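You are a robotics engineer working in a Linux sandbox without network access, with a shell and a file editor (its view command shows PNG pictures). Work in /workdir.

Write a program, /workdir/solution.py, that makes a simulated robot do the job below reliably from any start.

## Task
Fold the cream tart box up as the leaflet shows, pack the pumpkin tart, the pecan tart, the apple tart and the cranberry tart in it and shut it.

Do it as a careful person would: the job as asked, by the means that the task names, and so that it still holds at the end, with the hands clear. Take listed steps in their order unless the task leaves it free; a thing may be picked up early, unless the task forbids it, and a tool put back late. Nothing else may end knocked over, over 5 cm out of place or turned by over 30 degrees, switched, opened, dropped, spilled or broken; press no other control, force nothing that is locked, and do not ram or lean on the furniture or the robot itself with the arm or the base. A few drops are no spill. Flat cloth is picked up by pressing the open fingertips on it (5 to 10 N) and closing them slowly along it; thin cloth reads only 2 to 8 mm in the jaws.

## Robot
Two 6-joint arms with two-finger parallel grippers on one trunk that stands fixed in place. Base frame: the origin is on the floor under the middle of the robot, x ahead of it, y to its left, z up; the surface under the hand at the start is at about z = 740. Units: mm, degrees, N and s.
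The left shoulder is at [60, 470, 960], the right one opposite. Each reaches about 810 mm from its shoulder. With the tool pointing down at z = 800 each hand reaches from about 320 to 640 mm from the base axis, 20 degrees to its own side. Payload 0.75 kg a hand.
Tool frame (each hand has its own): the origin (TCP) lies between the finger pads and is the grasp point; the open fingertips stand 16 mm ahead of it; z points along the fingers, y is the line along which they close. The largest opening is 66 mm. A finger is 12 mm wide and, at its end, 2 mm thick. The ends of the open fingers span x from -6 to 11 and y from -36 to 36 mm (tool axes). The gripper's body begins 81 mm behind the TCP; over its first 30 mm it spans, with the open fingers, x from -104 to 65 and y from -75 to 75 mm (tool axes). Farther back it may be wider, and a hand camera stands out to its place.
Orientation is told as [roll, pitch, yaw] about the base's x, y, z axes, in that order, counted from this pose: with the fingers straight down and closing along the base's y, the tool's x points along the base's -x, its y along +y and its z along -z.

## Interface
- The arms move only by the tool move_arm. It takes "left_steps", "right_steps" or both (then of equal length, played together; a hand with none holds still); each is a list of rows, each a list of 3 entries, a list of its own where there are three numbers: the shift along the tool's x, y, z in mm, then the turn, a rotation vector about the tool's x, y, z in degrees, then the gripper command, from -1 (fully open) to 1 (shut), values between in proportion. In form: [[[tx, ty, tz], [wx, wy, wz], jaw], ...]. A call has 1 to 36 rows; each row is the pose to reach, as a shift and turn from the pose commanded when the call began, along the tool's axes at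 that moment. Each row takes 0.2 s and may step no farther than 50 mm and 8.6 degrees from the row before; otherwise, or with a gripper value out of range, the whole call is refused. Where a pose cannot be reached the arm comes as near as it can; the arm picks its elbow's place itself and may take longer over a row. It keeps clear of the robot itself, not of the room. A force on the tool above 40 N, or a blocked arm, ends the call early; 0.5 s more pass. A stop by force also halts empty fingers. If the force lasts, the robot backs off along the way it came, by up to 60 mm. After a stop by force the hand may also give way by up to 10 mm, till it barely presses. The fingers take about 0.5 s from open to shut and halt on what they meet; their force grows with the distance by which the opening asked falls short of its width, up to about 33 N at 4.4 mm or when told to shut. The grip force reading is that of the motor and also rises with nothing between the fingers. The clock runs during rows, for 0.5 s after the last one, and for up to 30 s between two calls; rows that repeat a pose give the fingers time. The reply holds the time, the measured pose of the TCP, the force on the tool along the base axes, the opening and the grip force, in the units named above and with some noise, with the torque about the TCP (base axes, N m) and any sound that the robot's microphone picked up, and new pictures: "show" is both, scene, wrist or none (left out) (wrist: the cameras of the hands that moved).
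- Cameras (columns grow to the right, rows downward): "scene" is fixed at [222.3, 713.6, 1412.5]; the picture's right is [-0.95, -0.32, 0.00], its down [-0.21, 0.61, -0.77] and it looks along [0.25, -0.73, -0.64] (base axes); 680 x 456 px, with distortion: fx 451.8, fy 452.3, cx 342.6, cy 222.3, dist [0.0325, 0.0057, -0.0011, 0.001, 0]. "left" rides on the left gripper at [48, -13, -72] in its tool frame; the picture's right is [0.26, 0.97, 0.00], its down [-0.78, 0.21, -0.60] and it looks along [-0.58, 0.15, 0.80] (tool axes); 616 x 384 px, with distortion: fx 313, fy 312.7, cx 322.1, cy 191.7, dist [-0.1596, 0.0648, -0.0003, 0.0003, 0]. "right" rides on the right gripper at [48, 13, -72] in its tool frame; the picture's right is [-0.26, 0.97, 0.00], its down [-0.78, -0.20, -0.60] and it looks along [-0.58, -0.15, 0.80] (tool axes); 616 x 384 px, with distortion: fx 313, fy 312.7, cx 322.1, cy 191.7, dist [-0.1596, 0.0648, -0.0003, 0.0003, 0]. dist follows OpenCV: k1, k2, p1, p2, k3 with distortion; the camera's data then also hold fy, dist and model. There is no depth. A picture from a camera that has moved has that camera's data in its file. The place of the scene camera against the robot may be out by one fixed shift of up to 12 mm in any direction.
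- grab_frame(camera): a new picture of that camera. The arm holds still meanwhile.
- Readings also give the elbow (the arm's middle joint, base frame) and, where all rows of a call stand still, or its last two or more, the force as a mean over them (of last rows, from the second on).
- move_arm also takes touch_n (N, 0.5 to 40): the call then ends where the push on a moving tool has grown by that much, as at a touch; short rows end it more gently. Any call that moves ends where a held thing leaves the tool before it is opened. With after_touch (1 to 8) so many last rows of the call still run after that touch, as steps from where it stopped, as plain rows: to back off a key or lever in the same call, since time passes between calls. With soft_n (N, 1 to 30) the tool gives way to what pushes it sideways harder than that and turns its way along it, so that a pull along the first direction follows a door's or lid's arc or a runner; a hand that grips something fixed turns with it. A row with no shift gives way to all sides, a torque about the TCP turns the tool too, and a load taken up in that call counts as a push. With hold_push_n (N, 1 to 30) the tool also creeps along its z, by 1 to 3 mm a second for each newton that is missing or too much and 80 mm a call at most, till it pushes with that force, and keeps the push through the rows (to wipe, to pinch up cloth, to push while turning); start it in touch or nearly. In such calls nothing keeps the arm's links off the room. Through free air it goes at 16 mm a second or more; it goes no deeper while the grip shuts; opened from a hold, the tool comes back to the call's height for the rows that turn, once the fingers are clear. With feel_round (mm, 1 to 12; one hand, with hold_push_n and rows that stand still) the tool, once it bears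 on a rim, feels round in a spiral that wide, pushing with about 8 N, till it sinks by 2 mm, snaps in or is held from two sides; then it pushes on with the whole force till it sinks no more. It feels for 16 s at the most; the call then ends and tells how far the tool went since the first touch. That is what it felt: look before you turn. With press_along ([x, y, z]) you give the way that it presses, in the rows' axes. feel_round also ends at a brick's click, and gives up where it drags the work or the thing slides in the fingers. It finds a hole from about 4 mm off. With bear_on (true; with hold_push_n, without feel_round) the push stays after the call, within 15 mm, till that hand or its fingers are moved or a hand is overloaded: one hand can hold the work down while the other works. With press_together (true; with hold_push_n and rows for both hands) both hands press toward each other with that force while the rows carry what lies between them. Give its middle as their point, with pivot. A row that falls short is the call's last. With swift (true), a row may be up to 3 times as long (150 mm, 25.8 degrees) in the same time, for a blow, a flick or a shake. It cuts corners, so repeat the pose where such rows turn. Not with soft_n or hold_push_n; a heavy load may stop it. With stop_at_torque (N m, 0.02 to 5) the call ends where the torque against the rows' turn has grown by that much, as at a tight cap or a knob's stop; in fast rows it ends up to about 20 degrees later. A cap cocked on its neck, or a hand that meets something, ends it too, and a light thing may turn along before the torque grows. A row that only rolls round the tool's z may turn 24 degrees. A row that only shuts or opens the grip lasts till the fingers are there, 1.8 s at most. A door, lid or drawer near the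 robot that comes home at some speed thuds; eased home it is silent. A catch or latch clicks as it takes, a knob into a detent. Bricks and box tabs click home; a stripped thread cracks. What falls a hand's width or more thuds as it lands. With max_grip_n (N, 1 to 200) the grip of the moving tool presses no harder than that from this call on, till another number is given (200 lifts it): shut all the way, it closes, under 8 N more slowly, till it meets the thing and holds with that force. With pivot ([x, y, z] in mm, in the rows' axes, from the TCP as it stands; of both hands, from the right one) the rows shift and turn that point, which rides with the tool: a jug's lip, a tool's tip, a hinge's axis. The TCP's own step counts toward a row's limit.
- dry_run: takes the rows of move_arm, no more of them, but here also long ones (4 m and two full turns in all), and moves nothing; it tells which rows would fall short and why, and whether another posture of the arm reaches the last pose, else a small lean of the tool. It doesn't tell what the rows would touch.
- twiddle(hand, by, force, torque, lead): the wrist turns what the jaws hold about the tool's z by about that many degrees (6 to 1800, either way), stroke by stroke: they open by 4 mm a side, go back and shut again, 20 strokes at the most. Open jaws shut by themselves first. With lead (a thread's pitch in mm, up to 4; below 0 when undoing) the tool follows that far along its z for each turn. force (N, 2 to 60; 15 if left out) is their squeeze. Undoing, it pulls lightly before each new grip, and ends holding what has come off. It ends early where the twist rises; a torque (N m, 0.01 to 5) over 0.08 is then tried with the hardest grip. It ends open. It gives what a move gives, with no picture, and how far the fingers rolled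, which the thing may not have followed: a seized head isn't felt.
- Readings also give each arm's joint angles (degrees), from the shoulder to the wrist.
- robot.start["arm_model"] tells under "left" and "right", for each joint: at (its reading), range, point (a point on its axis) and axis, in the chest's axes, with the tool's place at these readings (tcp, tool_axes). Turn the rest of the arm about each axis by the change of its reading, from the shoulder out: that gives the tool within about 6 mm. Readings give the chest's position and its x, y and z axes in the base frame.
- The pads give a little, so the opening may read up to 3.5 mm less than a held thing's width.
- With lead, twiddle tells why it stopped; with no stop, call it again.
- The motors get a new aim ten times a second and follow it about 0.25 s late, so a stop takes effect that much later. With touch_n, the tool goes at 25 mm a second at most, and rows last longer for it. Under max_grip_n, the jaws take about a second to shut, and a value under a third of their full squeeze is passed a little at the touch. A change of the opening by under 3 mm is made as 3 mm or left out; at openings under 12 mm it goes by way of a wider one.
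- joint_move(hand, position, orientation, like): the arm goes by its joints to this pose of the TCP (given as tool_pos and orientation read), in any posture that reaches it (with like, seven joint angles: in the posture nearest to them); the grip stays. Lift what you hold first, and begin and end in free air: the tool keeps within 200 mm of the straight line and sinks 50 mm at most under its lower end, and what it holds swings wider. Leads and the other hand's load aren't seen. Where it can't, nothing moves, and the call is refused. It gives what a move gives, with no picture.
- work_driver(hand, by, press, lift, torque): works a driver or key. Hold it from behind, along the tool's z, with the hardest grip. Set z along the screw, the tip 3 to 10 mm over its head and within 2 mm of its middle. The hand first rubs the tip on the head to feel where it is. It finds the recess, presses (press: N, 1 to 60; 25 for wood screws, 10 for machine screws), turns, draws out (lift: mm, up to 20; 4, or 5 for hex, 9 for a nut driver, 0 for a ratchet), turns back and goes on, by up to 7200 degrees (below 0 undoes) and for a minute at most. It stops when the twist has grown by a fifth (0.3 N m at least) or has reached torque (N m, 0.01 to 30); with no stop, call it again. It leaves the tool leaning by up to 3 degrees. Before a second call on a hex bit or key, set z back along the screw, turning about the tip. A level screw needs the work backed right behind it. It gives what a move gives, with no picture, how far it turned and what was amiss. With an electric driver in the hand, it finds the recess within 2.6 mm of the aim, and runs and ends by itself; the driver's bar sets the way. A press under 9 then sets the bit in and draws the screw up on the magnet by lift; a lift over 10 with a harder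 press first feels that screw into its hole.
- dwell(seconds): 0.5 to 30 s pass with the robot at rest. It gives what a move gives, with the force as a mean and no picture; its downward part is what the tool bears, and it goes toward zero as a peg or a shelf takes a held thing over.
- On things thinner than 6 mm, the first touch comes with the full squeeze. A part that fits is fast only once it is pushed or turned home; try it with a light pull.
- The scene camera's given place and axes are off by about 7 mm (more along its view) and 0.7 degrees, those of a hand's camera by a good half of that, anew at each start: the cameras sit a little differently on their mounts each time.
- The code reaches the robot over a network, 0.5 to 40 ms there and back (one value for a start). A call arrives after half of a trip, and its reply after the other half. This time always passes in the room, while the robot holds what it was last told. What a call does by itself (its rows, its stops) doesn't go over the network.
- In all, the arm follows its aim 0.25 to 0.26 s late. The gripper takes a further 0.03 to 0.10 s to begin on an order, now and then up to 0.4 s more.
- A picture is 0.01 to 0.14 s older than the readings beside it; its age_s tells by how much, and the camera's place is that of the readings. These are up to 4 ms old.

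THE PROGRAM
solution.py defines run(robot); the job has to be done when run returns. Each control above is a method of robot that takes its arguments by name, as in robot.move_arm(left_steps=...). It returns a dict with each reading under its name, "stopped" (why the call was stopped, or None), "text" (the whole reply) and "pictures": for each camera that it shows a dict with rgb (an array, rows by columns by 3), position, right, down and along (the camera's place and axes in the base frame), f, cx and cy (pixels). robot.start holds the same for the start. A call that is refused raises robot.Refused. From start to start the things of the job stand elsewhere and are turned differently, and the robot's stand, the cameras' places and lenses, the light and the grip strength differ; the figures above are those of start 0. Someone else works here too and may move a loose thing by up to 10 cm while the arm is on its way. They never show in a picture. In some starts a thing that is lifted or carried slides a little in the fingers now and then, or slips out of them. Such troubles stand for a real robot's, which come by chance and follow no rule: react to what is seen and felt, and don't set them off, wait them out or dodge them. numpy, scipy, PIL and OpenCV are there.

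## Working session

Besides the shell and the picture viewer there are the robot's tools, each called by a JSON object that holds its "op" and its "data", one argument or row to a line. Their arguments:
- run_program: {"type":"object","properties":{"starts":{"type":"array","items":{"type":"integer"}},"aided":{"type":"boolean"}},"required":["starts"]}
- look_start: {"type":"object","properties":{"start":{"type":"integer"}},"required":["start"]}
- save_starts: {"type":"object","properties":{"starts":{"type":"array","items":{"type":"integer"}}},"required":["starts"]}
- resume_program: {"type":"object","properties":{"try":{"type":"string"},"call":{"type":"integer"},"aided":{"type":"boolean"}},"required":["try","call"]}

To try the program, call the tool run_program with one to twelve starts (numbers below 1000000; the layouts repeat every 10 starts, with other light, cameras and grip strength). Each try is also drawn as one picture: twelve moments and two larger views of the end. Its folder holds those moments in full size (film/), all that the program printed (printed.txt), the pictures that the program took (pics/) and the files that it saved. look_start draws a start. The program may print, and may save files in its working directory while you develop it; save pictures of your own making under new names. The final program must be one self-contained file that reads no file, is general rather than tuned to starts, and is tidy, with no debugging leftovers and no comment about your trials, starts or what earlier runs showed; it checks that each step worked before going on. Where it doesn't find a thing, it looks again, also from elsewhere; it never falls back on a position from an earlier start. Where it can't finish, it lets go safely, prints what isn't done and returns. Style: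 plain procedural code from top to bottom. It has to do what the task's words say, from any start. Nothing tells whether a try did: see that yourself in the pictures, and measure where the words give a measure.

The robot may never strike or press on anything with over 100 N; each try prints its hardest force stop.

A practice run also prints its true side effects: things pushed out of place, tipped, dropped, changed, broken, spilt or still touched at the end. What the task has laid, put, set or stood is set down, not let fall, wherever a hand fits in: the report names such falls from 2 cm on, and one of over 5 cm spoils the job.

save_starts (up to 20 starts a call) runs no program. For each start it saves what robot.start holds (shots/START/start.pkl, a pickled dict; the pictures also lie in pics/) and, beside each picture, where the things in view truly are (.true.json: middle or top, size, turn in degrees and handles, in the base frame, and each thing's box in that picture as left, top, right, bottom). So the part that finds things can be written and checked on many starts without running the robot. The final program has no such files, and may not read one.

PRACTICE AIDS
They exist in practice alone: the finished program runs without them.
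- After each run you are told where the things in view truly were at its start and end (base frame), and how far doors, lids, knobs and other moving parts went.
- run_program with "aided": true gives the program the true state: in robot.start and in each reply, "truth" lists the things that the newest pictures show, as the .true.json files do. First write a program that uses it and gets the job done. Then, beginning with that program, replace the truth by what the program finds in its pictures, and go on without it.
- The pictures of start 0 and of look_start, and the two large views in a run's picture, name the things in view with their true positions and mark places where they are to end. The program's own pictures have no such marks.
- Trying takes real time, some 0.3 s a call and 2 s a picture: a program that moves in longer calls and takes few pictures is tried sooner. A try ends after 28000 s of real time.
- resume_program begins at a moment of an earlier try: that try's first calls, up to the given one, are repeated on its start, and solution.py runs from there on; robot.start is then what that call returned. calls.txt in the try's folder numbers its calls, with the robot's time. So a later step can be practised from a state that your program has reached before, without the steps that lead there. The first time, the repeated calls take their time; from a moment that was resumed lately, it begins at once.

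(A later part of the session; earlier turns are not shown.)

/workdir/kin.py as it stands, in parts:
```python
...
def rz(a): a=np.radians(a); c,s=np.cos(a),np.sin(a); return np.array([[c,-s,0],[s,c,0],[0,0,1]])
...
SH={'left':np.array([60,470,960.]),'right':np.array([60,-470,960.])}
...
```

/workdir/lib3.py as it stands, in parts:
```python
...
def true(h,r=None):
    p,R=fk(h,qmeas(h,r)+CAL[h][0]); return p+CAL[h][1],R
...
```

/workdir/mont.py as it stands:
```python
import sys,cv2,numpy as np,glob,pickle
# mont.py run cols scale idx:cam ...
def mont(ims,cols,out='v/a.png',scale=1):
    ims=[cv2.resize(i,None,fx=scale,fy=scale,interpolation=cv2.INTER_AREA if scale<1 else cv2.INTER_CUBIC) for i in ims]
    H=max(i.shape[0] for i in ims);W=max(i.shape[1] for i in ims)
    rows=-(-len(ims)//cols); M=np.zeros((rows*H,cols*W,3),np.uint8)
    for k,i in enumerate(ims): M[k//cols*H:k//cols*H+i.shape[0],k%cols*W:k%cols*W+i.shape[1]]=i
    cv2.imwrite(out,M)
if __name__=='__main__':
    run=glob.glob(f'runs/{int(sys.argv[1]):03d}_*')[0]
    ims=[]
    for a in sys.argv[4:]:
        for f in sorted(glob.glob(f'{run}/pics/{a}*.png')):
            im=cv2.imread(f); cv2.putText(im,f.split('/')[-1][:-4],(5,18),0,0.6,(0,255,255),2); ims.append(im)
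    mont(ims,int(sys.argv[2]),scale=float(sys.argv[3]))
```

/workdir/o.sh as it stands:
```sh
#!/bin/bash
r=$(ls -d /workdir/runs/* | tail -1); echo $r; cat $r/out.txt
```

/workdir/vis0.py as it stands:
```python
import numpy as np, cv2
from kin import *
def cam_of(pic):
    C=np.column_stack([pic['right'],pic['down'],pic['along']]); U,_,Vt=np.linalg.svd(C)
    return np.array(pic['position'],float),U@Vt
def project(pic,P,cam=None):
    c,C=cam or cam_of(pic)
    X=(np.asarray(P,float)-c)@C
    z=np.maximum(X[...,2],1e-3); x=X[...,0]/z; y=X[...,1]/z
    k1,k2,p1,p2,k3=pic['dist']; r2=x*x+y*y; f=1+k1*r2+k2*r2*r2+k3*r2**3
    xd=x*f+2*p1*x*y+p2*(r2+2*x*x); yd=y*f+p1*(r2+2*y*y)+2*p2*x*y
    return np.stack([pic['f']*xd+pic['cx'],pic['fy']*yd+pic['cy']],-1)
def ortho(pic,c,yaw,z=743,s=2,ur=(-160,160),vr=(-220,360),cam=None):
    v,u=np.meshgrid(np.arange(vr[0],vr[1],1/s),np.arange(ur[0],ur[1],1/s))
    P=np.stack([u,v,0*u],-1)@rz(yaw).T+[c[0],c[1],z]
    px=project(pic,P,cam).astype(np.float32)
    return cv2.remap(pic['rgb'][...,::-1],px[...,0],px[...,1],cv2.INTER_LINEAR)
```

{"op": "resume_program", "data": {
  "try": "030_start0",
  "call": 30,
  "aided": true
}}

```text
start 0: the program ran to its end; ended at 321 s after 20 calls; force stops 0; side effects: tart box is still touched; picture: runs/032_start0/film.png
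truly, at the start (base frame, mm): cream tart box middle [425.0, 19.0, 741.0], turned 13.0 degrees; pumpkin tart middle [360.0, -273.0, 762.0], turned -77.0 degrees; cream tart box inside top [424.0, 21.0, 743.0], turned 13.0 degrees; pecan tart middle [379.0, -356.0, 762.0], turned -37.0 degrees; apple tart middle [454.0, -252.0, 762.0], turned 3.0 degrees; cranberry tart middle [472.0, -335.0, 762.0], turned 43.0 degrees; cream tart box left side middle [321.0, -5.0, 741.0], turned to 0.0 degrees (shut 90.0, open 0.0); cream tart box left front ear middle [345.0, -110.0, 741.0], turned to -0.0 degrees (shut 90.0, open 0.0); cream tart box left back ear middle [296.0, 99.0, 741.0], turned to 0.0 degrees (shut 90.0, open 0.0); cream tart box front wall middle [449.0, -85.0, 741.0], turned to -0.0 degrees (shut 90.0, open 0.0); cream tart box back wall middle [400.0, 124.0, 741.0], turned to -0.0 degrees (shut 90.0, open 0.0); cream tart box wall top middle [456.0, -113.0, 741.0], turned to -0.0 degrees (shut 90.0, open 0.0); cream tart box inner wall middle [463.0, -141.0, 741.0], turned to -0.0 degrees (shut 90.0, open 0.0); cream tart box left lid wing middle [282.0, 204.0, 741.0], turned to 0.0 degrees (shut 90.0, open 0.0); serving board middle [416.0, -304.0, 746.0], turned -77.0 degrees; cream tart box right side middle [529.0, 44.0, 741.0], turned to -0.0 degrees (shut 90.0, open 0.0)
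truly, at the end (base frame, mm): cream tart box middle [438.0, 28.0, 741.0], turned 15.0 degrees; pumpkin tart middle [360.0, -273.0, 762.0], turned -77.0 degrees; cream tart box inside top [438.0, 30.0, 743.0], turned 15.0 degrees; pecan tart middle [379.0, -356.0, 762.0], turned -37.0 degrees; apple tart middle [454.0, -252.0, 762.0], turned 3.0 degrees; cranberry tart middle [472.0, -335.0, 762.0], turned 43.0 degrees; cream tart box left side middle [355.0, 6.0, 767.0], turned to 79.2 degrees (shut 90.0, open 0.0); cream tart box back wall middle [411.0, 132.0, 741.0], turned to 0.0 degrees (shut 90.0, open 0.0); cream tart box left front ear middle [383.0, -98.0, 767.0], turned to -0.0 degrees (shut 90.0, open 0.0); cream tart box right side middle [542.0, 56.0, 742.0], turned to 0.0 degrees (shut 90.0, open 0.0); cream tart box right back ear middle [514.0, 159.0, 742.0], turned to 0.0 degrees (shut 90.0, open 0.0); cream tart box left back ear middle [328.0, 109.0, 767.0], turned to 0.0 degrees (shut 90.0, open 0.0); cream tart box front wall middle [466.0, -75.0, 742.0], turned to -0.0 degrees (shut 90.0, open 0.0); cream tart box right front ear middle [569.0, -48.0, 742.0], turned to 0.0 degrees (shut 90.0, open 0.0); cream tart box inner wall middle [481.0, -131.0, 741.0], turned to 0.0 degrees (shut 90.0, open 0.0); cream tart box lid middle [385.0, 231.0, 741.0], turned to -0.0 degrees (shut 90.0, open 0.0)
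truly, parts that move: cream tart box left side turns from 90 (shut) to 0 (open) degrees: 0 at the start, 0 to 133.4 on the way, 79.2 at the end; cream tart box left front ear turns from 90 (shut) to 0 (open) degrees: -0 at the start, -0 to -0 on the way, -0 at the end; cream tart box left back ear turns from 90 (shut) to 0 (open) degrees: 0 at the start, 0 to 0 on the way, 0 at the end; cream tart box front wall turns from 90 (shut) to 0 (open) degrees: -0 at the start, -0 to -0 on the way, -0 at the end; cream tart box back wall turns from 90 (shut) to 0 (open) degrees: -0 at the start, -0 to -0 on the way, 0 at the end; cream tart box wall top turns from 90 (shut) to 0 (open) degrees: -0 at the start, -0 to -0 on the way, -0 at the end; cream tart box inner wall turns from 90 (shut) to 0 (open) degrees: -0 at the start, -0 to -0 on the way, 0 at the end; cream tart box left lid wing turns from 90 (shut) to 0 (open) degrees: 0 at the start, 0 to 0 on the way, 0 at the end
```

```bash
cd /workdir; ./o.sh | cut -c1-130
```

```text
/workdir/runs/032_start0
32 held 5 from 126.4 r -61.3,-35.8,29.8 e -0.8,-0.8,-1.0 F -6,-2,2 LS=127.7
33 back 32 r -116.2,-35.4,20.8 e 0.7,-0.4,0.6 F 3,3,-3 LS=73.9
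35 held 10 from 129.0 r -59.8,-36.0,29.8 e 0.8,-1.0,-1.0 F -4,-1,2 LS=130.3
36 back 46 r -116.0,-35.5,21.3 e 0.9,-0.5,1.1 F 2,4,-4 LS=77.2
38 held 15 from 130.5 r -57.2,-37.6,30.3 e 3.3,-2.6,-0.5 F -3,-1,2 LS=132.2
39 back 58 r -116.5,-35.5,20.5 e 0.4,-0.5,0.3 F 3,4,-2 LS=78.4
41 held 30 from 130.9 r -56.8,-38.2,29.9 e 3.7,-3.2,-0.9 F -3,-0,2 LS=133.4
42 back 95 r -116.7,-34.9,20.9 e 0.2,0.1,0.7 F 4,4,-1 LS=79.2
44 held 30 from 129.6 r -58.3,-37.9,29.2 e 2.2,-2.9,-1.5 F -3,0,2 LS=131.9
45 back 96 r -116.0,-34.6,20.7 e 0.8,0.4,0.5 F 4,3,-3 LS=79.2
47 held 30 from 129.8 r -57.4,-38.6,30.3 e 3.1,-3.6,-0.5 F -2,-1,2 LS=132.1
48 back 98 r -116.3,-35.8,20.1 e 0.6,-0.8,-0.1 F 4,4,-3 LS=79.2
49 later r -116.1,-34.3,25.1 e 0.8,0.7,4.9 F 1,1,0 LS=79.2 box [439.0, 28.0, 741.0] y15 t0
50 later r -116.3,-33.1,26.9 e 0.6,1.9,6.7 F -0,0,-0 LS=79.2 box [438.0, 28.0, 741.0] y15 t0
```

```bash
cd /workdir; ls; cat lib3.py; cat kin.py
```

```text
__pycache__
fit0.pkl
fit0.py
fit1.pkl
fit1.py
fit2.py
fit3.py
fit4.py
kin.py
lib0.py
lib1.py
lib2.py
lib3.py
m.py
mont.py
o.sh
pics
q.py
runs
shots
solution.py
start0
t1.py
t2.py
t3.py
t4.py
v
vis0.py
import numpy as np, cv2, time, json, pickle, os, sys
from kin import *
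from vis0 import *
np.set_printoptions(suppress=True,precision=1,linewidth=170)
class S: pass
st = S()
HANDS=('left','right')
CAL={'left':(np.array([-0.3,0.51,-0.59,-0.22,-1.99,5.39]),np.array([-11.48,-0.34,-0.51])),
     'right':(np.array([0.21,0,-0.21,0.17,-2.29,4.14]),np.array([-7.45,-1.01,0.22]))}
CO=np.array([.65,.125,.14,.4,.3,.5])
FR=np.array([.12,.70,.37,.1,.27,.1])
def frames(h,q):
    s=SG[h]; A0=rz(s*q[0]); A=A0@ry(q[1]); e=SH[h]+A@[60,0,300]; B=A@ry(q[2]); w=e+B@[0,0,L2]
    B2=B@rz(s*q[3]); B3=B2@ry(q[4]); R=B3@rz(s*q[5])
    ax=np.array([[0,0,s],A0[:,1],A0[:,1],s*B[:,2],B2[:,1],s*R[:,2]]); pt=np.array([SH[h],SH[h],e,w,w,w])
    return ax,pt,e,w,R
def grav(h,q):
    ax,pt,e,w,R=frames(h,q); g=np.array([0,0,-9.81e-3])
    ms=[((SH[h]+e)/2+(e-SH[h])*.15,.8,2),((e+w)/2,.75,3),(w+R@[-8,0,80],.8,6)]
    return np.array([sum(np.dot(ax[j],np.cross(c-pt[j],m*g)) for c,m,k in ms if j<k) for j in range(6)])
def droop(h,q,tau=0):
    G=grav(h,q)
    return np.array([0,.137,.11,1.,.4,0])*G+[0,.18,0,0,0,0], np.array([.12,.17,0,.15,.25,.2])+np.array([0,.092,.13,0,0,0])*np.abs(G-tau)
def sag(h,q): return droop(h,q)[0]
def qmeas(h,r=None):
    r=r or st.last; q=q6(r[h+'_joint angles']); return q
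def true(h,r=None):
    p,R=fk(h,qmeas(h,r)+CAL[h][0]); return p+CAL[h][1],R
def qof(h,p,R,near=None):
    q=ik(h,np.asarray(p)-CAL[h][1],R,near); 
    return None if q is None else q-CAL[h][0]
def init(robot,state=None):
    sys.stdout=open('out.txt','w',buffering=1)
    st.robot=robot; st.last=robot.start; st.log=[]; st.ncall=0
    st.bias={h:np.zeros(6) for h in HANDS}; st.s={h:np.zeros(6) for h in HANDS}
    st.des={h:true(h) for h in HANDS}; st.qd={h:qmeas(h) for h in HANDS}
    st.cmd={h:fk(h,qmeas(h)-sag(h,qmeas(h))) for h in HANDS}
    st.force={h:np.zeros(3) for h in HANDS}; st.jaw={h:-1. for h in HANDS}; st.box=(np.array([425,19.3,740.]),13.2)
    if state:
        run,n=state; d=[d for d in pickle.load(open(f'/workdir/runs/{run}/log.pkl','rb')) if d['n']==n][-1]
        for k,v in d['st'].items(): setattr(st,k,v)
        st.ncall=n
    rec(robot.start,'start')
def sync(h,p,R,near=None):
    q=qof(h,p,R,near); s=np.sign(q-qmeas(h)); pc,Rc=fk(h,q-sag(h,q)+droop(h,q)[1]*s)
    r=st.last=st.robot.joint_move(hand=h,position=pc.tolist(),orientation=ori_of(Rc).tolist(),like=np.insert(q,2,0).tolist()); st.ncall+=1
    st.cmd[h]=(pc,Rc); st.des[h]=(np.array(p,float),R); st.qd[h]=q; st.s[h]=s; st.force[h]=np.zeros(3); rec(r,'sync')
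    if np.abs(qmeas(h)-q).max()>2 or r['stopped']: print('  !! sync off',h,q,qmeas(h),r['stopped'])
def ang(Ra,Rb): return np.degrees(Rot.from_matrix(Ra.T@Rb).magnitude())
def lerp(a,b,t):
    return (a[0]+(b[0]-a[0])*t, a[1]@Rot.from_rotvec(Rot.from_matrix(a[1].T@b[1]).as_rotvec()*t).as_matrix(), a[2]+(b[2]-a[2])*t, a[3]+(b[3]-a[3])*t)
def torque(h,q,F):
    ax,pt,e,w,R=frames(h,q); return np.cross(ax,w+R[:,2]*(L3+16)-pt)@F/1000
def play(paths, step=25., turn=6., show=None, hold=0, tag='', fstep=4., press=None, **kw):
    cur={h:st.des[h]+(st.jaw[h],st.force[h]) for h in paths}
    rows={h:[] for h in paths}
    for i in range(max(len(p) for p in paths.values())):
        nxt={}
        for h in paths:
            w=(tuple(paths[h][i]) if i<len(paths[h]) else ())+(None,)*4
            nxt[h]=tuple(c if v is None else np.array(v,float) for v,c in zip(w,cur[h]))
        n=max(1,*[int(np.ceil(max(np.linalg.norm(nxt[h][0]-cur[h][0])/step, ang(nxt[h][1],cur[h][1])/turn,np.linalg.norm(nxt[h][3]-cur[h][3])/fstep)-1e-6)) for h in paths])
        for h in paths: rows[h]+= [lerp(cur[h],nxt[h],k/n) for k in range(1,n+1)]
        cur=nxt
    cmds={}
    for h in paths:
        rows[h]+=[rows[h][-1]]*hold; cmds[h]=[]; qp=st.qd[h]; s=st.s[h]; vp=qp+CO*torque(h,qp,st.force[h])
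        for p,R,j,F in rows[h]:
            q=qof(h,p,R,qp)
            if q is None or (q<LO).any() or (q>HI).any(): raise RuntimeError(f'unreachable {tag} {h} {p} {reach(h,p,R)} {q}')
            if np.abs(q-qp).max()>25: print('  fast joint',tag,h,q,qp)
            tau=torque(h,q,F); v=q+CO*tau; s=np.clip(s+(v-vp)/.12,-1,1); qp=q; vp=v; sg,fr=droop(h,q,tau)
            cmds[h].append(fk(h,v-sg+fr*s)+(float(j),q,s))
    N=len(rows[h])
    for a in range(0,N,36):
        args={}
        for h in paths:
            p0,Rc=st.cmd[h]
            args[h+'_steps']=[[(Rc.T@(p-p0)).tolist(), Rot.from_matrix(Rc.T@R).as_rotvec(degrees=True).tolist(), float(np.clip(j,-1,1))] for p,R,j,q,s in cmds[h][a:a+36]]
        if press: args.update(hold_push_n=press,press_along=(Rc.T@[0,0,-1.]).tolist())
        if show and a+36>=N: args['show']=show
        r=st.last=st.robot.move_arm(**args,**kw); st.ncall+=1
        short=[l for l in r['text'].split('\n') if 'out of reach' in l or 'sound' in l.lower() or 'heard' in l]
        for h in paths:
            k=min(a+36,N)-1; p,R,j,q,s=cmds[h][k]; st.cmd[h]=(p,R); st.jaw[h]=j; st.qd[h]=q; st.s[h]=s; st.des[h]=rows[h][k][:2]; st.force[h]=rows[h][k][3]
            if r['stopped'] or any('out of reach' in l for l in short): st.cmd[h]=fk(h,qmeas(h)-sag(h,qmeas(h))); st.des[h]=true(h); st.qd[h]=qmeas(h); st.s[h]=0*s; st.force[h]=np.zeros(3)
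        rec(r,tag)
        if r['stopped'] or short: print('  !!',tag,r['stopped'],short)
        if r['stopped'] or any('out of reach' in l for l in short):
            if 'touch_n' not in kw: raise RuntimeError('stopped')
            break
    return r
def rec(r,tag=''):
    import copy
    d=dict(r); d['tag']=tag; d['n']=st.ncall
    d['st']=copy.deepcopy({k:getattr(st,k) for k in ('cmd','des','qd','s','jaw','bias','box','force')})
    d['state']={k:st.last[k] for k in st.last if k.startswith(('left_','right_'))}
    st.log.append(d)
def save(): pickle.dump(st.log,open('log.pkl','wb'))
def go(h,p=None,R=None,jaw=None,F=None,**kw): return play({h:[(p,R,jaw,F)]},**kw)
def grab(c,tag=''):
    r=st.robot.grab_frame(camera=c); st.ncall+=1; rec(r,tag); return r
def B(*p): return st.box[0]+rz(st.box[1])@np.array(p if len(p)==3 else p[0],float)
def D(*p): return rz(st.box[1])@np.array(p if len(p)==3 else p[0],float)
def inB(P): return (np.asarray(P)-st.box[0])@rz(st.box[1])
def jaw_of(w): return 1-2*w/66.
def at(P,R,local,jaw=None,F=None): return (np.asarray(P)-R@np.asarray(local,float),R,jaw,F)
def lowtip(R,y):
    """tool-frame corner of the finger at y that is lowest"""
    c=[np.array([x,y+np.sign(y)*dy,16.]) for x in (-3,8) for dy in (0,2)] if y else [np.array([x,dy,16.]) for x in (-3,8) for dy in (-2,2)]
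    return min(c,key=lambda c:(R@c)[2])
def angles(r=None):
    r=r or st.last; t=r.get('truth') or []
    sh=lambda n:''.join(w[0] for w in n.split()[3:]).upper()
    b=[x for x in t if x['name']=='cream tart box']
    return ' '.join(sorted(f"{sh(x['name'])}={x['now']:.1f}" for x in t if 'now' in x and abs(x['now'])>.45))+(f" box {b[0]['centre']} y{b[0]['yaw']:.0f} t{b[0]['tilt']}" if b else '')
def rep(h,local,tag='',box=False):
    p,R=true(h); pd,Rd=st.des[h]; f=lambda v:','.join(f'{x:.1f}' for x in v)
    a=angles()
    print(st.ncall,tag,h[0],f(inB(p+R@local)),'e',f((p+R@local-pd-Rd@local)@rz(st.box[1])),'F',','.join(f'{x:.0f}' for x in np.array(st.last[h+'_force'])@rz(st.box[1])),a if box else a.split(' box')[0])
def boxtruth():
    b=[x for x in st.last['truth'] if x['name']=='cream tart box'][0]
    st.box=(np.array(b['centre'][:2]+[740.]),b['yaw'])
def guard(f):
    def run(robot):
        try: f(robot)
        except Exception:
            import traceback; traceback.print_exc(file=sys.stdout)
        save()
    return run
def hinge(n):
    a=[x['now'] for x in st.last['truth'] if x['name']=='cream tart box '+n]
    return a[0] if a else None
def dwell(t):
    st.last=st.robot.dwell(seconds=t); st.ncall+=1; rec(st.last,'dwell')
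def cs(a): return np.cos(np.radians(a)),np.sin(np.radians(a))
def want(ok,msg=''):
    if not ok: raise RuntimeError('failed '+msg)

def resync(h,d=(0,0,0)): sync(h,st.des[h][0]+d,st.des[h][1],st.qd[h])
def drag(h,Rb,pt,goal,yaw,N=5,jaw=-1):
    """Rb: tool axes in box frame"""
    for it in range(4):
        boxtruth(); R=lambda:rz(st.box[1])@Rb; c=lowtip(R(),0); c[1]=0
        if np.linalg.norm(st.box[0][:2]-goal)<3 and abs(st.box[1]-yaw)<1.5: break
        w=at(B(*pt,40),R(),c,jaw)
        if it==0: sync(h,*w[:2])
        play({h:[w,at(B(*pt,12),R(),c,jaw)]}); play({h:[at(B(*pt,3),R(),c)]},step=5,hold=6,press=N)
        p0=B(*pt,3); st.box=(np.array([*goal,740.]),yaw); F=unit(B(*pt,3)-p0)*N*.8
        play({h:[(None,None,None,F),at(B(*pt,3),R(),c,None,F)]},step=6,turn=2,hold=1,press=N); rep(h,c,'drag',True)
        play({h:[(None,None,None,[0,0,0]),at(B(*pt,40),R(),c)]}); resync(h); rep(h,c,'up',True)
    boxtruth()
import numpy as np
from scipy.spatial.transform import Rotation as Rot
R0 = np.diag([-1., 1., -1.])
def rot_of(o): return Rot.from_euler('xyz', o, degrees=True).as_matrix() @ R0
def ori_of(R): return Rot.from_matrix(R @ R0.T).as_euler('xyz', degrees=True)
def rx(a): a=np.radians(a); c,s=np.cos(a),np.sin(a); return np.array([[1,0,0],[0,c,-s],[0,s,c]])
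def ry(a): a=np.radians(a); c,s=np.cos(a),np.sin(a); return np.array([[c,0,s],[0,1,0],[-s,0,c]])
def rz(a): a=np.radians(a); c,s=np.cos(a),np.sin(a); return np.array([[c,-s,0],[s,c,0],[0,0,1]])
def unit(v): v=np.asarray(v,float); return v/np.linalg.norm(v)
SH={'left':np.array([60,470,960.]),'right':np.array([60,-470,960.])}
SG={'left':-1,'right':1}
L1,L2,L3,BEND=np.hypot(300,60),300.,199.8,np.degrees(np.arctan2(60,300))
LO=np.array([-175,-104,2,-175,-105,-175.]); HI=np.array([175,70,178,175,126,175.])
def q6(q7): return np.delete(np.asarray(q7,float),2)
def fk(h,q,full=False):
    s=SG[h]
    A=rz(s*q[0])@ry(q[1]); e=SH[h]+A@[60,0,300]
    B=A@ry(q[2]); w=e+B@[0,0,L2]
    R=B@rz(s*q[3])@ry(q[4])@rz(s*q[5])
    p=w+R[:,2]*L3
    return (p,R,e,w) if full else (p,R)
def ik(h,p,R,near=None):
    s=SG[h]; w=np.asarray(p)-R[:,2]*L3-SH[h]
    r=np.hypot(w[0],w[1]); d=np.linalg.norm(w)
    c=(d*d-L1*L1-L2*L2)/(2*L1*L2)
    if abs(c)>1: return None
    el=np.degrees(np.arccos(c))
    a=np.degrees(np.arctan2(r,w[2])-np.arctan2(L2*np.sin(np.radians(el)),L1+L2*c))
    q1=s*np.degrees(np.arctan2(w[1],w[0])); q2=a-BEND; q3=el+BEND
    M=(rz(s*q1)@ry(q2+q3)).T@R
    q5=np.degrees(np.arccos(np.clip(M[2,2],-1,1)))
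    q4=s*np.degrees(np.arctan2(M[1,2],M[0,2])); q7=s*np.degrees(np.arctan2(M[2,1],-M[2,0]))
    A=np.array([q1,q2,q3,q4,q5,q7])
    if near is not None:
        wrap=lambda x:(x+180)%360-180
        Bq=np.array([q1,q2,q3,wrap(q4+180),-q5,wrap(q7+180)])
        if np.abs(Bq-near).sum()<np.abs(A-near).sum(): return Bq
    return A
def reach(h,p,R): return np.linalg.norm(np.asarray(p)-R[:,2]*L3-SH[h])
def tool(z,x=None,y=None):
    z=unit(z)
    if x is not None:
        x=unit(x-z*np.dot(x,z)); return np.column_stack([x,np.cross(z,x),z])
    y=unit(y-z*np.dot(y,z)); return np.column_stack([np.cross(y,z),y,z])
```

```bash
cd /workdir; cat solution.py; cat m.py; cat o.sh; cat vis0.py; ls runs | tail -8; cat shots/0/pics/*scene*.true.json | head -150
```

```text
import sys; sys.path.insert(0,'/workdir')
from lib3 import *
@guard
def run(robot):
    init(robot,('030_start0',30)); h='right'; V=-35; c=np.array([2.5,34,16.]); boxtruth()
    R=st.des[h][1]
    P=lambda r,a,F=0:at(B(-81.5-r*cs(a)[0]-1.5*cs(a)[1],V,1.5+r*cs(a)[1]-1.5*cs(a)[0]),R,c,None,D(F*cs(a)[1],0,F*cs(a)[0]))
    for top,wait in ((128,5),(128,10),(128,15),(128,30),(128,30),(128,30)):
        path=[P(36,a,min(6,max(0,a-50)/8)) for a in list(range(45,top,15))+[top]]
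        t=time.time(); play({h:path},step=8,hold=2); a=hinge('left side'); dwell(wait); rep(h,c,f'held {wait} from {a}')
        play({h:path[::-1]+[P(40,30)]},step=8,hold=1); rep(h,c,f'back {time.time()-t:.0f}')
    dwell(30); rep(h,c,'later',True); dwell(30); rep(h,c,'later',True)
import sys,cv2,pickle,glob,numpy as np
from mont import mont
# m.py cols scale [run] : all pictures (or those of calls n) of a run's log
args=sys.argv[1:]; cols=int(args[0]); scale=float(args[1]); rest=args[2:]
run=sorted(glob.glob('runs/*'))[-1]
if rest and rest[0][0]=='r': run=glob.glob(f'runs/{int(rest[0][1:]):03d}_*')[0]; rest=rest[1:]
L=pickle.load(open(run+'/log.pkl','rb')); ims=[]
for d in L:
    for c,p in d['pictures'].items():
        if (not rest and d['tag']!='start') or str(d['n']) in rest or f"{d['n']}{c[0]}" in rest or (c[0] in rest and d['tag']!='start'):
            im=(255*(p['rgb'][...,::-1]/255.)**.75).astype(np.uint8).copy(); cv2.putText(im,f"{d['n']} {c} {d['tag']}",(5,20),0,.7,(0,255,255),2); ims.append(im)
mont(ims,cols,scale=scale); print(len(ims))
#!/bin/bash
r=$(ls -d /workdir/runs/* | tail -1); echo $r; cat $r/out.txt
import numpy as np, cv2
from kin import *
def cam_of(pic):
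    C=np.column_stack([pic['right'],pic['down'],pic['along']]); U,_,Vt=np.linalg.svd(C)
    return np.array(pic['position'],float),U@Vt
def project(pic,P,cam=None):
    c,C=cam or cam_of(pic)
    X=(np.asarray(P,float)-c)@C
    z=np.maximum(X[...,2],1e-3); x=X[...,0]/z; y=X[...,1]/z
    k1,k2,p1,p2,k3=pic['dist']; r2=x*x+y*y; f=1+k1*r2+k2*r2*r2+k3*r2**3
    xd=x*f+2*p1*x*y+p2*(r2+2*x*x); yd=y*f+p1*(r2+2*y*y)+2*p2*x*y
    return np.stack([pic['f']*xd+pic['cx'],pic['fy']*yd+pic['cy']],-1)
def ortho(pic,c,yaw,z=743,s=2,ur=(-160,160),vr=(-220,360),cam=None):
    v,u=np.meshgrid(np.arange(vr[0],vr[1],1/s),np.arange(ur[0],ur[1],1/s))
    P=np.stack([u,v,0*u],-1)@rz(yaw).T+[c[0],c[1],z]
    px=project(pic,P,cam).astype(np.float32)
    return cv2.remap(pic['rgb'][...,::-1],px[...,0],px[...,1],cv2.INTER_LINEAR)
025_start0
026_start0
027_start0
028_start0
029_start0
030_start0
031_start0
032_start0
{"time_s": 0.0, "things": [{"name": "cream tart box", "centre": [425.0, 19.0, 741.0], "size": [163.0, 163.0, 3.0], "yaw": 13.0, "tilt": 0, "foot_top_z": [740.0, 743.0], "box": [316, 217, 397, 273]}, {"name": "pumpkin tart", "centre": [360.0, -273.0, 762.0], "size": [52.0, 52.0, 20.0], "yaw": -77.0, "tilt": 0, "foot_top_z": [752.0, 772.0], "box": [407, 161, 427, 178]}, {"name": "cream tart box inside", "top": [424.0, 21.0, 743.0], "size": [136.0, 126.0], "yaw": 13.0}, {"name": "pecan tart", "centre": [379.0, -356.0, 762.0], "size": [52.0, 52.0, 20.0], "yaw": -37.0, "tilt": 0, "foot_top_z": [752.0, 772.0], "box": [407, 144, 426, 160]}, {"name": "apple tart", "centre": [454.0, -252.0, 762.0], "size": [52.0, 52.0, 20.0], "yaw": 3.0, "tilt": 0, "foot_top_z": [752.0, 772.0], "box": [370, 159, 390, 176]}, {"name": "cranberry tart", "centre": [472.0, -335.0, 762.0], "size": [52.0, 52.0, 20.0],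 "yaw": 43.0, "tilt": 0, "foot_top_z": [752.0, 772.0], "box": [371, 143, 391, 158]}, {"name": "cream tart box left side", "centre": [321.0, -5.0, 741.0], "moves": "turns", "axis": [-0.23, 0.97, 0.0], "pivot": [345.0, 1.0, 741.0], "now": 0.0, "shut_open": [90.0, 0.0], "box": [396, 222, 421, 274]}, {"name": "cream tart box left front ear", "centre": [345.0, -110.0, 741.0], "handles": [[360.0, -129.0, 741.0]], "moves": "turns", "axis": [-0.97, -0.23, 0.0], "pivot": [338.0, -81.0, 741.0], "now": -0.0, "shut_open": [90.0, 0.0], "box": [398, 206, 418, 223]}, {"name": "cream tart box left back ear", "centre": [296.0, 99.0, 741.0], "handles": [[301.0, 123.0, 741.0]], "moves": "turns", "axis": [0.97, 0.23, 0.0], "pivot": [302.0, 71.0, 741.0], "now": 0.0, "shut_open": [90.0, 0.0], "box": [397, 272, 421, 295]}, {"name": "cream tart box front wall", "centre": [449.0, -85.0, 741.0], "moves": "turns", "axis": [-0.97, -0.23, 0.0], "pivot": [444.0, -60.0, 741.0], "now": -0.0, "shut_open": [90.0, 0.0], "box": [326, 203, 398, 221]}, {"name": "cream tart box back wall", "centre": [400.0, 124.0, 741.0], "moves": "turns", "axis": [0.97, 0.23, 0.0], "pivot": [406.0, 99.0, 741.0], "now": -0.0, "shut_open": [90.0, 0.0], "box": [312, 267, 395, 293]}, {"name": "cream tart box wall top", "centre": [456.0, -113.0, 741.0], "moves": "turns", "axis": [-0.97, -0.23, 0.0], "pivot": [455.0, -110.0, 741.0], "now": -0.0, "shut_open": [90.0, 0.0], "box": [330, 202, 396, 208]}, {"name": "cream tart box inner wall", "centre": [463.0, -141.0, 741.0], "handles": [[466.0, -157.0, 741.0]], "moves": "turns", "axis": [-0.97, -0.23, 0.0], "pivot": [457.0, -116.0, 741.0], "now": -0.0, "shut_open": [90.0, 0.0], "box": [330, 189, 396, 206]}, {"name": "cream tart box left lid wing", "centre": [282.0, 204.0, 741.0], "handles":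 [[264.0, 212.0, 741.0]], "moves": "turns", "axis": [-0.23, 0.97, 0.0], "pivot": [302.0, 206.0, 741.0], "now": 0.0, "shut_open": [90.0, 0.0], "box": [392, 295, 417, 358]}, {"name": "serving board", "centre": [416.0, -304.0, 746.0], "size": [170.0, 200.0, 12.0], "yaw": -77.0, "tilt": 0, "foot_top_z": [740.0, 752.0], "box": [358, 146, 437, 187]}, {"name": "cream tart box right side", "centre": [529.0, 44.0, 741.0], "moves": "turns", "axis": [0.23, -0.97, 0.0], "pivot": [504.0, 38.0, 741.0], "now": -0.0, "shut_open": [90.0, 0.0], "box": [292, 217, 326, 267]}]}
```

View /workdir/start0/pics/000_scene.png

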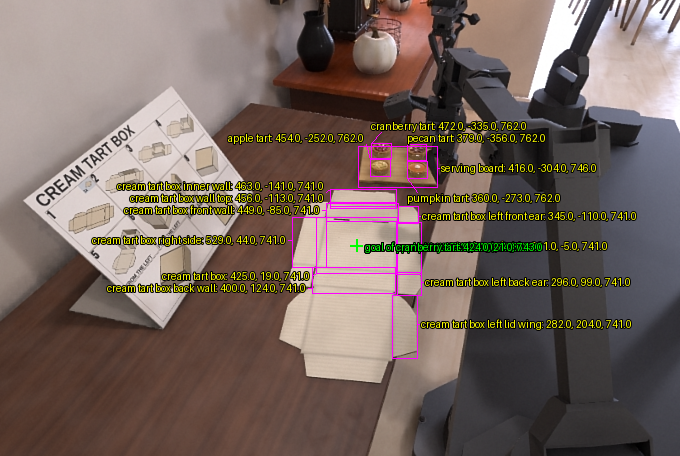

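```bash
cd /workdir; ls runs/029_start0 runs/030_start0; cat runs/029_start0/out.txt; cat runs/030_start0/out.txt; ls v
```

```text
runs/029_start0:
calls.txt
film
film.png
log.pkl
out.txt
pics
printed.txt
solution.py

runs/030_start0:
calls.txt
film
film.png
log.pkl
out.txt
pics
printed.txt
solution.py
2.7 6 3
4 press r -138.2,-50.1,-0.8 e -1.3,-0.1,-0.7 F -7,-7,16  box [425.0, 20.0, 742.0] y13 t0
      [-0.02, 0.52, 0.15] 66.0 0.3
5 grip r -129.2,-47.5,-0.4 e 0.5,2.5,-0.6 F -5,-3,7  box [427.0, 22.0, 742.0] y13 t0
      [-0.08, -0.13, -0.07] 56.4 3.1
6 turn 8 r -125.0,-44.9,6.7 e 2.7,5.1,-1.5 F -8,-6,17 LS=7.3 box [430.0, 24.0, 741.0] y13 t0
      [-0.16, -0.61, -0.1] 53.8 6.4
7 turn 16 r -123.8,-44.3,14.7 e 2.4,5.7,-1.3 F -6,-6,16 LS=16.0 box [430.0, 24.0, 741.0] y13 t0
      [-0.16, -0.65, -0.1] 53.6 5.3
8 turn 32 r -118.1,-44.8,27.9 e 1.2,5.2,-2.2 F -6,-5,16 LS=32.4 box [431.0, 24.0, 741.0] y13 t0
      [-0.15, -0.52, 0.0] 50.7 6.0
Traceback (most recent call last):
  File "/workdir/lib3.py", line 126, in run
    try: f(robot)
         ~^^^^^^^
  File "solution.py", line 17, in run
    play({h:[W(tilt-a,60)]},turn=turn,press=15); say(f'turn {a}')
    ~~~~^^^^^^^^^^^^^^^^^^^^^^^^^^^^^^^^^^^^^^^
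  File "/workdir/lib3.py", line 70, in play
    if q is None or (q<LO).any() or (q>HI).any(): raise RuntimeError(f'unreachable {tag} {h} {p} {reach(h,p,R)} {q}')
                                                  ^^^^^^^^^^^^^^^^^^^^^^^^^^^^^^^^^^^^^^^^^^^^^^^^^^^^^^^^^^^^^^^^^^^
RuntimeError: unreachable  right [350.  -47.1 772.3] 595.3501845065991 [ 48.   73.2  26.1  18.4 109.3 -57.6]
9 open r -127.2,-43.2,34.6 e -1.3,6.8,0.8 F -3,-1,21 LS=9.9
10 away r -136.9,-49.3,78.6 e -0.9,0.7,-15.2 F 7,5,-2 LS=9.9 box [432.0, 24.0, 742.0] y13 t0
13 hold l 18.4,29.9,1.9 e -1.6,-0.1,-1.1 F 0,-1,12 LS=9.9 box [432.0, 24.0, 741.0] y13 t0
14 under r -127.4,-44.1,0.8 e -1.4,0.9,-1.2 F -4,-3,1 LS=9.8 box [432.0, 24.0, 741.0] y13 t0
15 over 30 r -123.0,-43.0,13.6 e -7.8,2.0,-5.6 F -3,-0,-5 LS=26.4
16 back r -127.1,-45.0,1.6 e -1.6,0.0,-0.7 F 0,0,2 LS=12.3
17 over 45 r -117.8,-44.5,20.5 e -8.3,0.5,-6.8 F -3,-2,-5 LS=35.0
18 back r -126.0,-45.7,1.6 e -0.5,-0.7,-0.7 F 1,1,2 LS=14.6
19 over 60 r -110.3,-44.2,26.7 e -8.5,0.8,-7.0 F -3,-1,-5 LS=45.7
20 back r -125.4,-45.2,3.1 e 0.1,-0.2,0.8 F 1,1,2 LS=20.7
21 over 90 r -91.5,-42.8,34.9 e -8.5,2.2,-4.6 F -7,-5,-1 LS=62.6 box [438.0, 28.0, 741.0] y14 t0
22 back r -125.3,-44.6,2.4 e 0.3,0.4,0.1 F 0,0,2 LS=30.2
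23 dwell r -127.4,-44.5,0.7 e -1.9,0.5,-1.6 F -1,-2,4 LS=30.2 box [438.0, 28.0, 741.0] y14 t0
24 over 105 r -83.6,-38.2,35.4 e -10.5,6.8,-3.2 F -9,-4,2 LS=74.8 box [438.0, 28.0, 741.0] y14 t0
25 back r -126.1,-45.4,1.3 e -0.6,-0.4,-1.0 F -0,1,1 LS=36.5
26 over 120 r -72.7,-36.7,35.5 e -8.9,8.3,0.3 F -8,-5,4 LS=92.0 box [439.0, 28.0, 741.0] y14 t0
27 back r -124.8,-44.5,2.9 e 0.8,0.5,0.6 F 0,1,2 LS=45.9
28 dwell r -126.1,-45.9,0.3 e -0.6,-0.9,-2.0 F 0,1,1 LS=45.9 box [438.0, 28.0, 741.0] y15 t0
29 over 135 r -63.5,-35.8,28.4 e -7.8,9.2,-1.0 F -8,-4,2 LS=110.4 box [439.0, 28.0, 741.0] y15 t0
30 back r -125.3,-45.9,1.9 e 0.2,-0.9,-0.4 F 1,1,2 LS=56.0
a.png
b.png
c.png
```

```bash
cd /workdir; cat > top.py <<'E'
import pickle,json,glob,sys
from vis0 import *
from mont import mont
OUT=[(81.5,-78),(84.5,-78),(84.5,-137.2),(120.3,-137.2),(130.3,-117.1),(132.2,-78),(132.2,78),(130.3,117),(120.3,137.2),(84.5,137.2),(77.6,139.5),(94.9,147.6),(119.8,186.2),(119.9,262.7),(77.9,279.4),(72.5,286),(60.5,328.9)]
OUT=[(75.6,-187.2),(82.7,-132.5)]+OUT; OUT=OUT+[(-u,v) for u,v in OUT[::-1]]
s=.5; X0,X1,Y0,Y1=50,850,-500,600
ims=[]
for n in range(10):
    best=None
    S=pickle.load(open(f'shots/{n}/start.pkl','rb')); pic=S['pictures']['scene']
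    x,y=np.meshgrid(np.arange(X1,X0,-1/s),np.arange(Y1,Y0,-1/s),indexing='ij')
    px=project(pic,np.stack([x,y,0*x+740],-1)).astype(np.float32)
    im=cv2.remap(pic['rgb'][...,::-1],px[...,0],px[...,1],cv2.INTER_LINEAR); im=(255*(im/255.)**.7).astype(np.uint8)
    P=lambda p:(int((Y1-p[1])*s),int((X1-p[0])*s))
    T={}
    for f in glob.glob(f'shots/{n}/pics/*.true.json'):
        for t in json.load(open(f))['things']: T[t['name']]=t
    b=T['cream tart box']
    cv2.polylines(im,[np.array([P(np.array(b['centre'])+rz(b['yaw'])@[u,v,0]) for u,v in OUT])],True,(0,0,255),1)
    if 'serving board' in T:
        b=T['serving board']; cv2.polylines(im,[np.array([P(np.array(b['centre'])+rz(b['yaw'])@[u*85,v*100,0]) for u,v in ((1,1),(1,-1),(-1,-1),(-1,1))])],True,(0,255,0),1)
    for h in SH: cv2.circle(im,P(SH[h]),int(600*s),(255,200,0),1)
    for xx in range(200,900,200): cv2.line(im,P((xx,Y0)),P((xx,Y1)),(90,90,90),1)
    cv2.line(im,P((X0,0)),P((X1,0)),(90,90,90),1)
    cv2.putText(im,str(n),(5,25),0,.9,(0,255,255),2); ims.append(im)
    print(n,[k for k in T if 'tart' not in k])
mont(ims,3,scale=1)
E
python top.py
```

```text
0 ['serving board']
1 ['serving board']
2 ['serving board']
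3 ['serving board']
4 ['serving board']
5 ['serving board']
6 []
7 []
8 ['serving board']
9 ['serving board']
```

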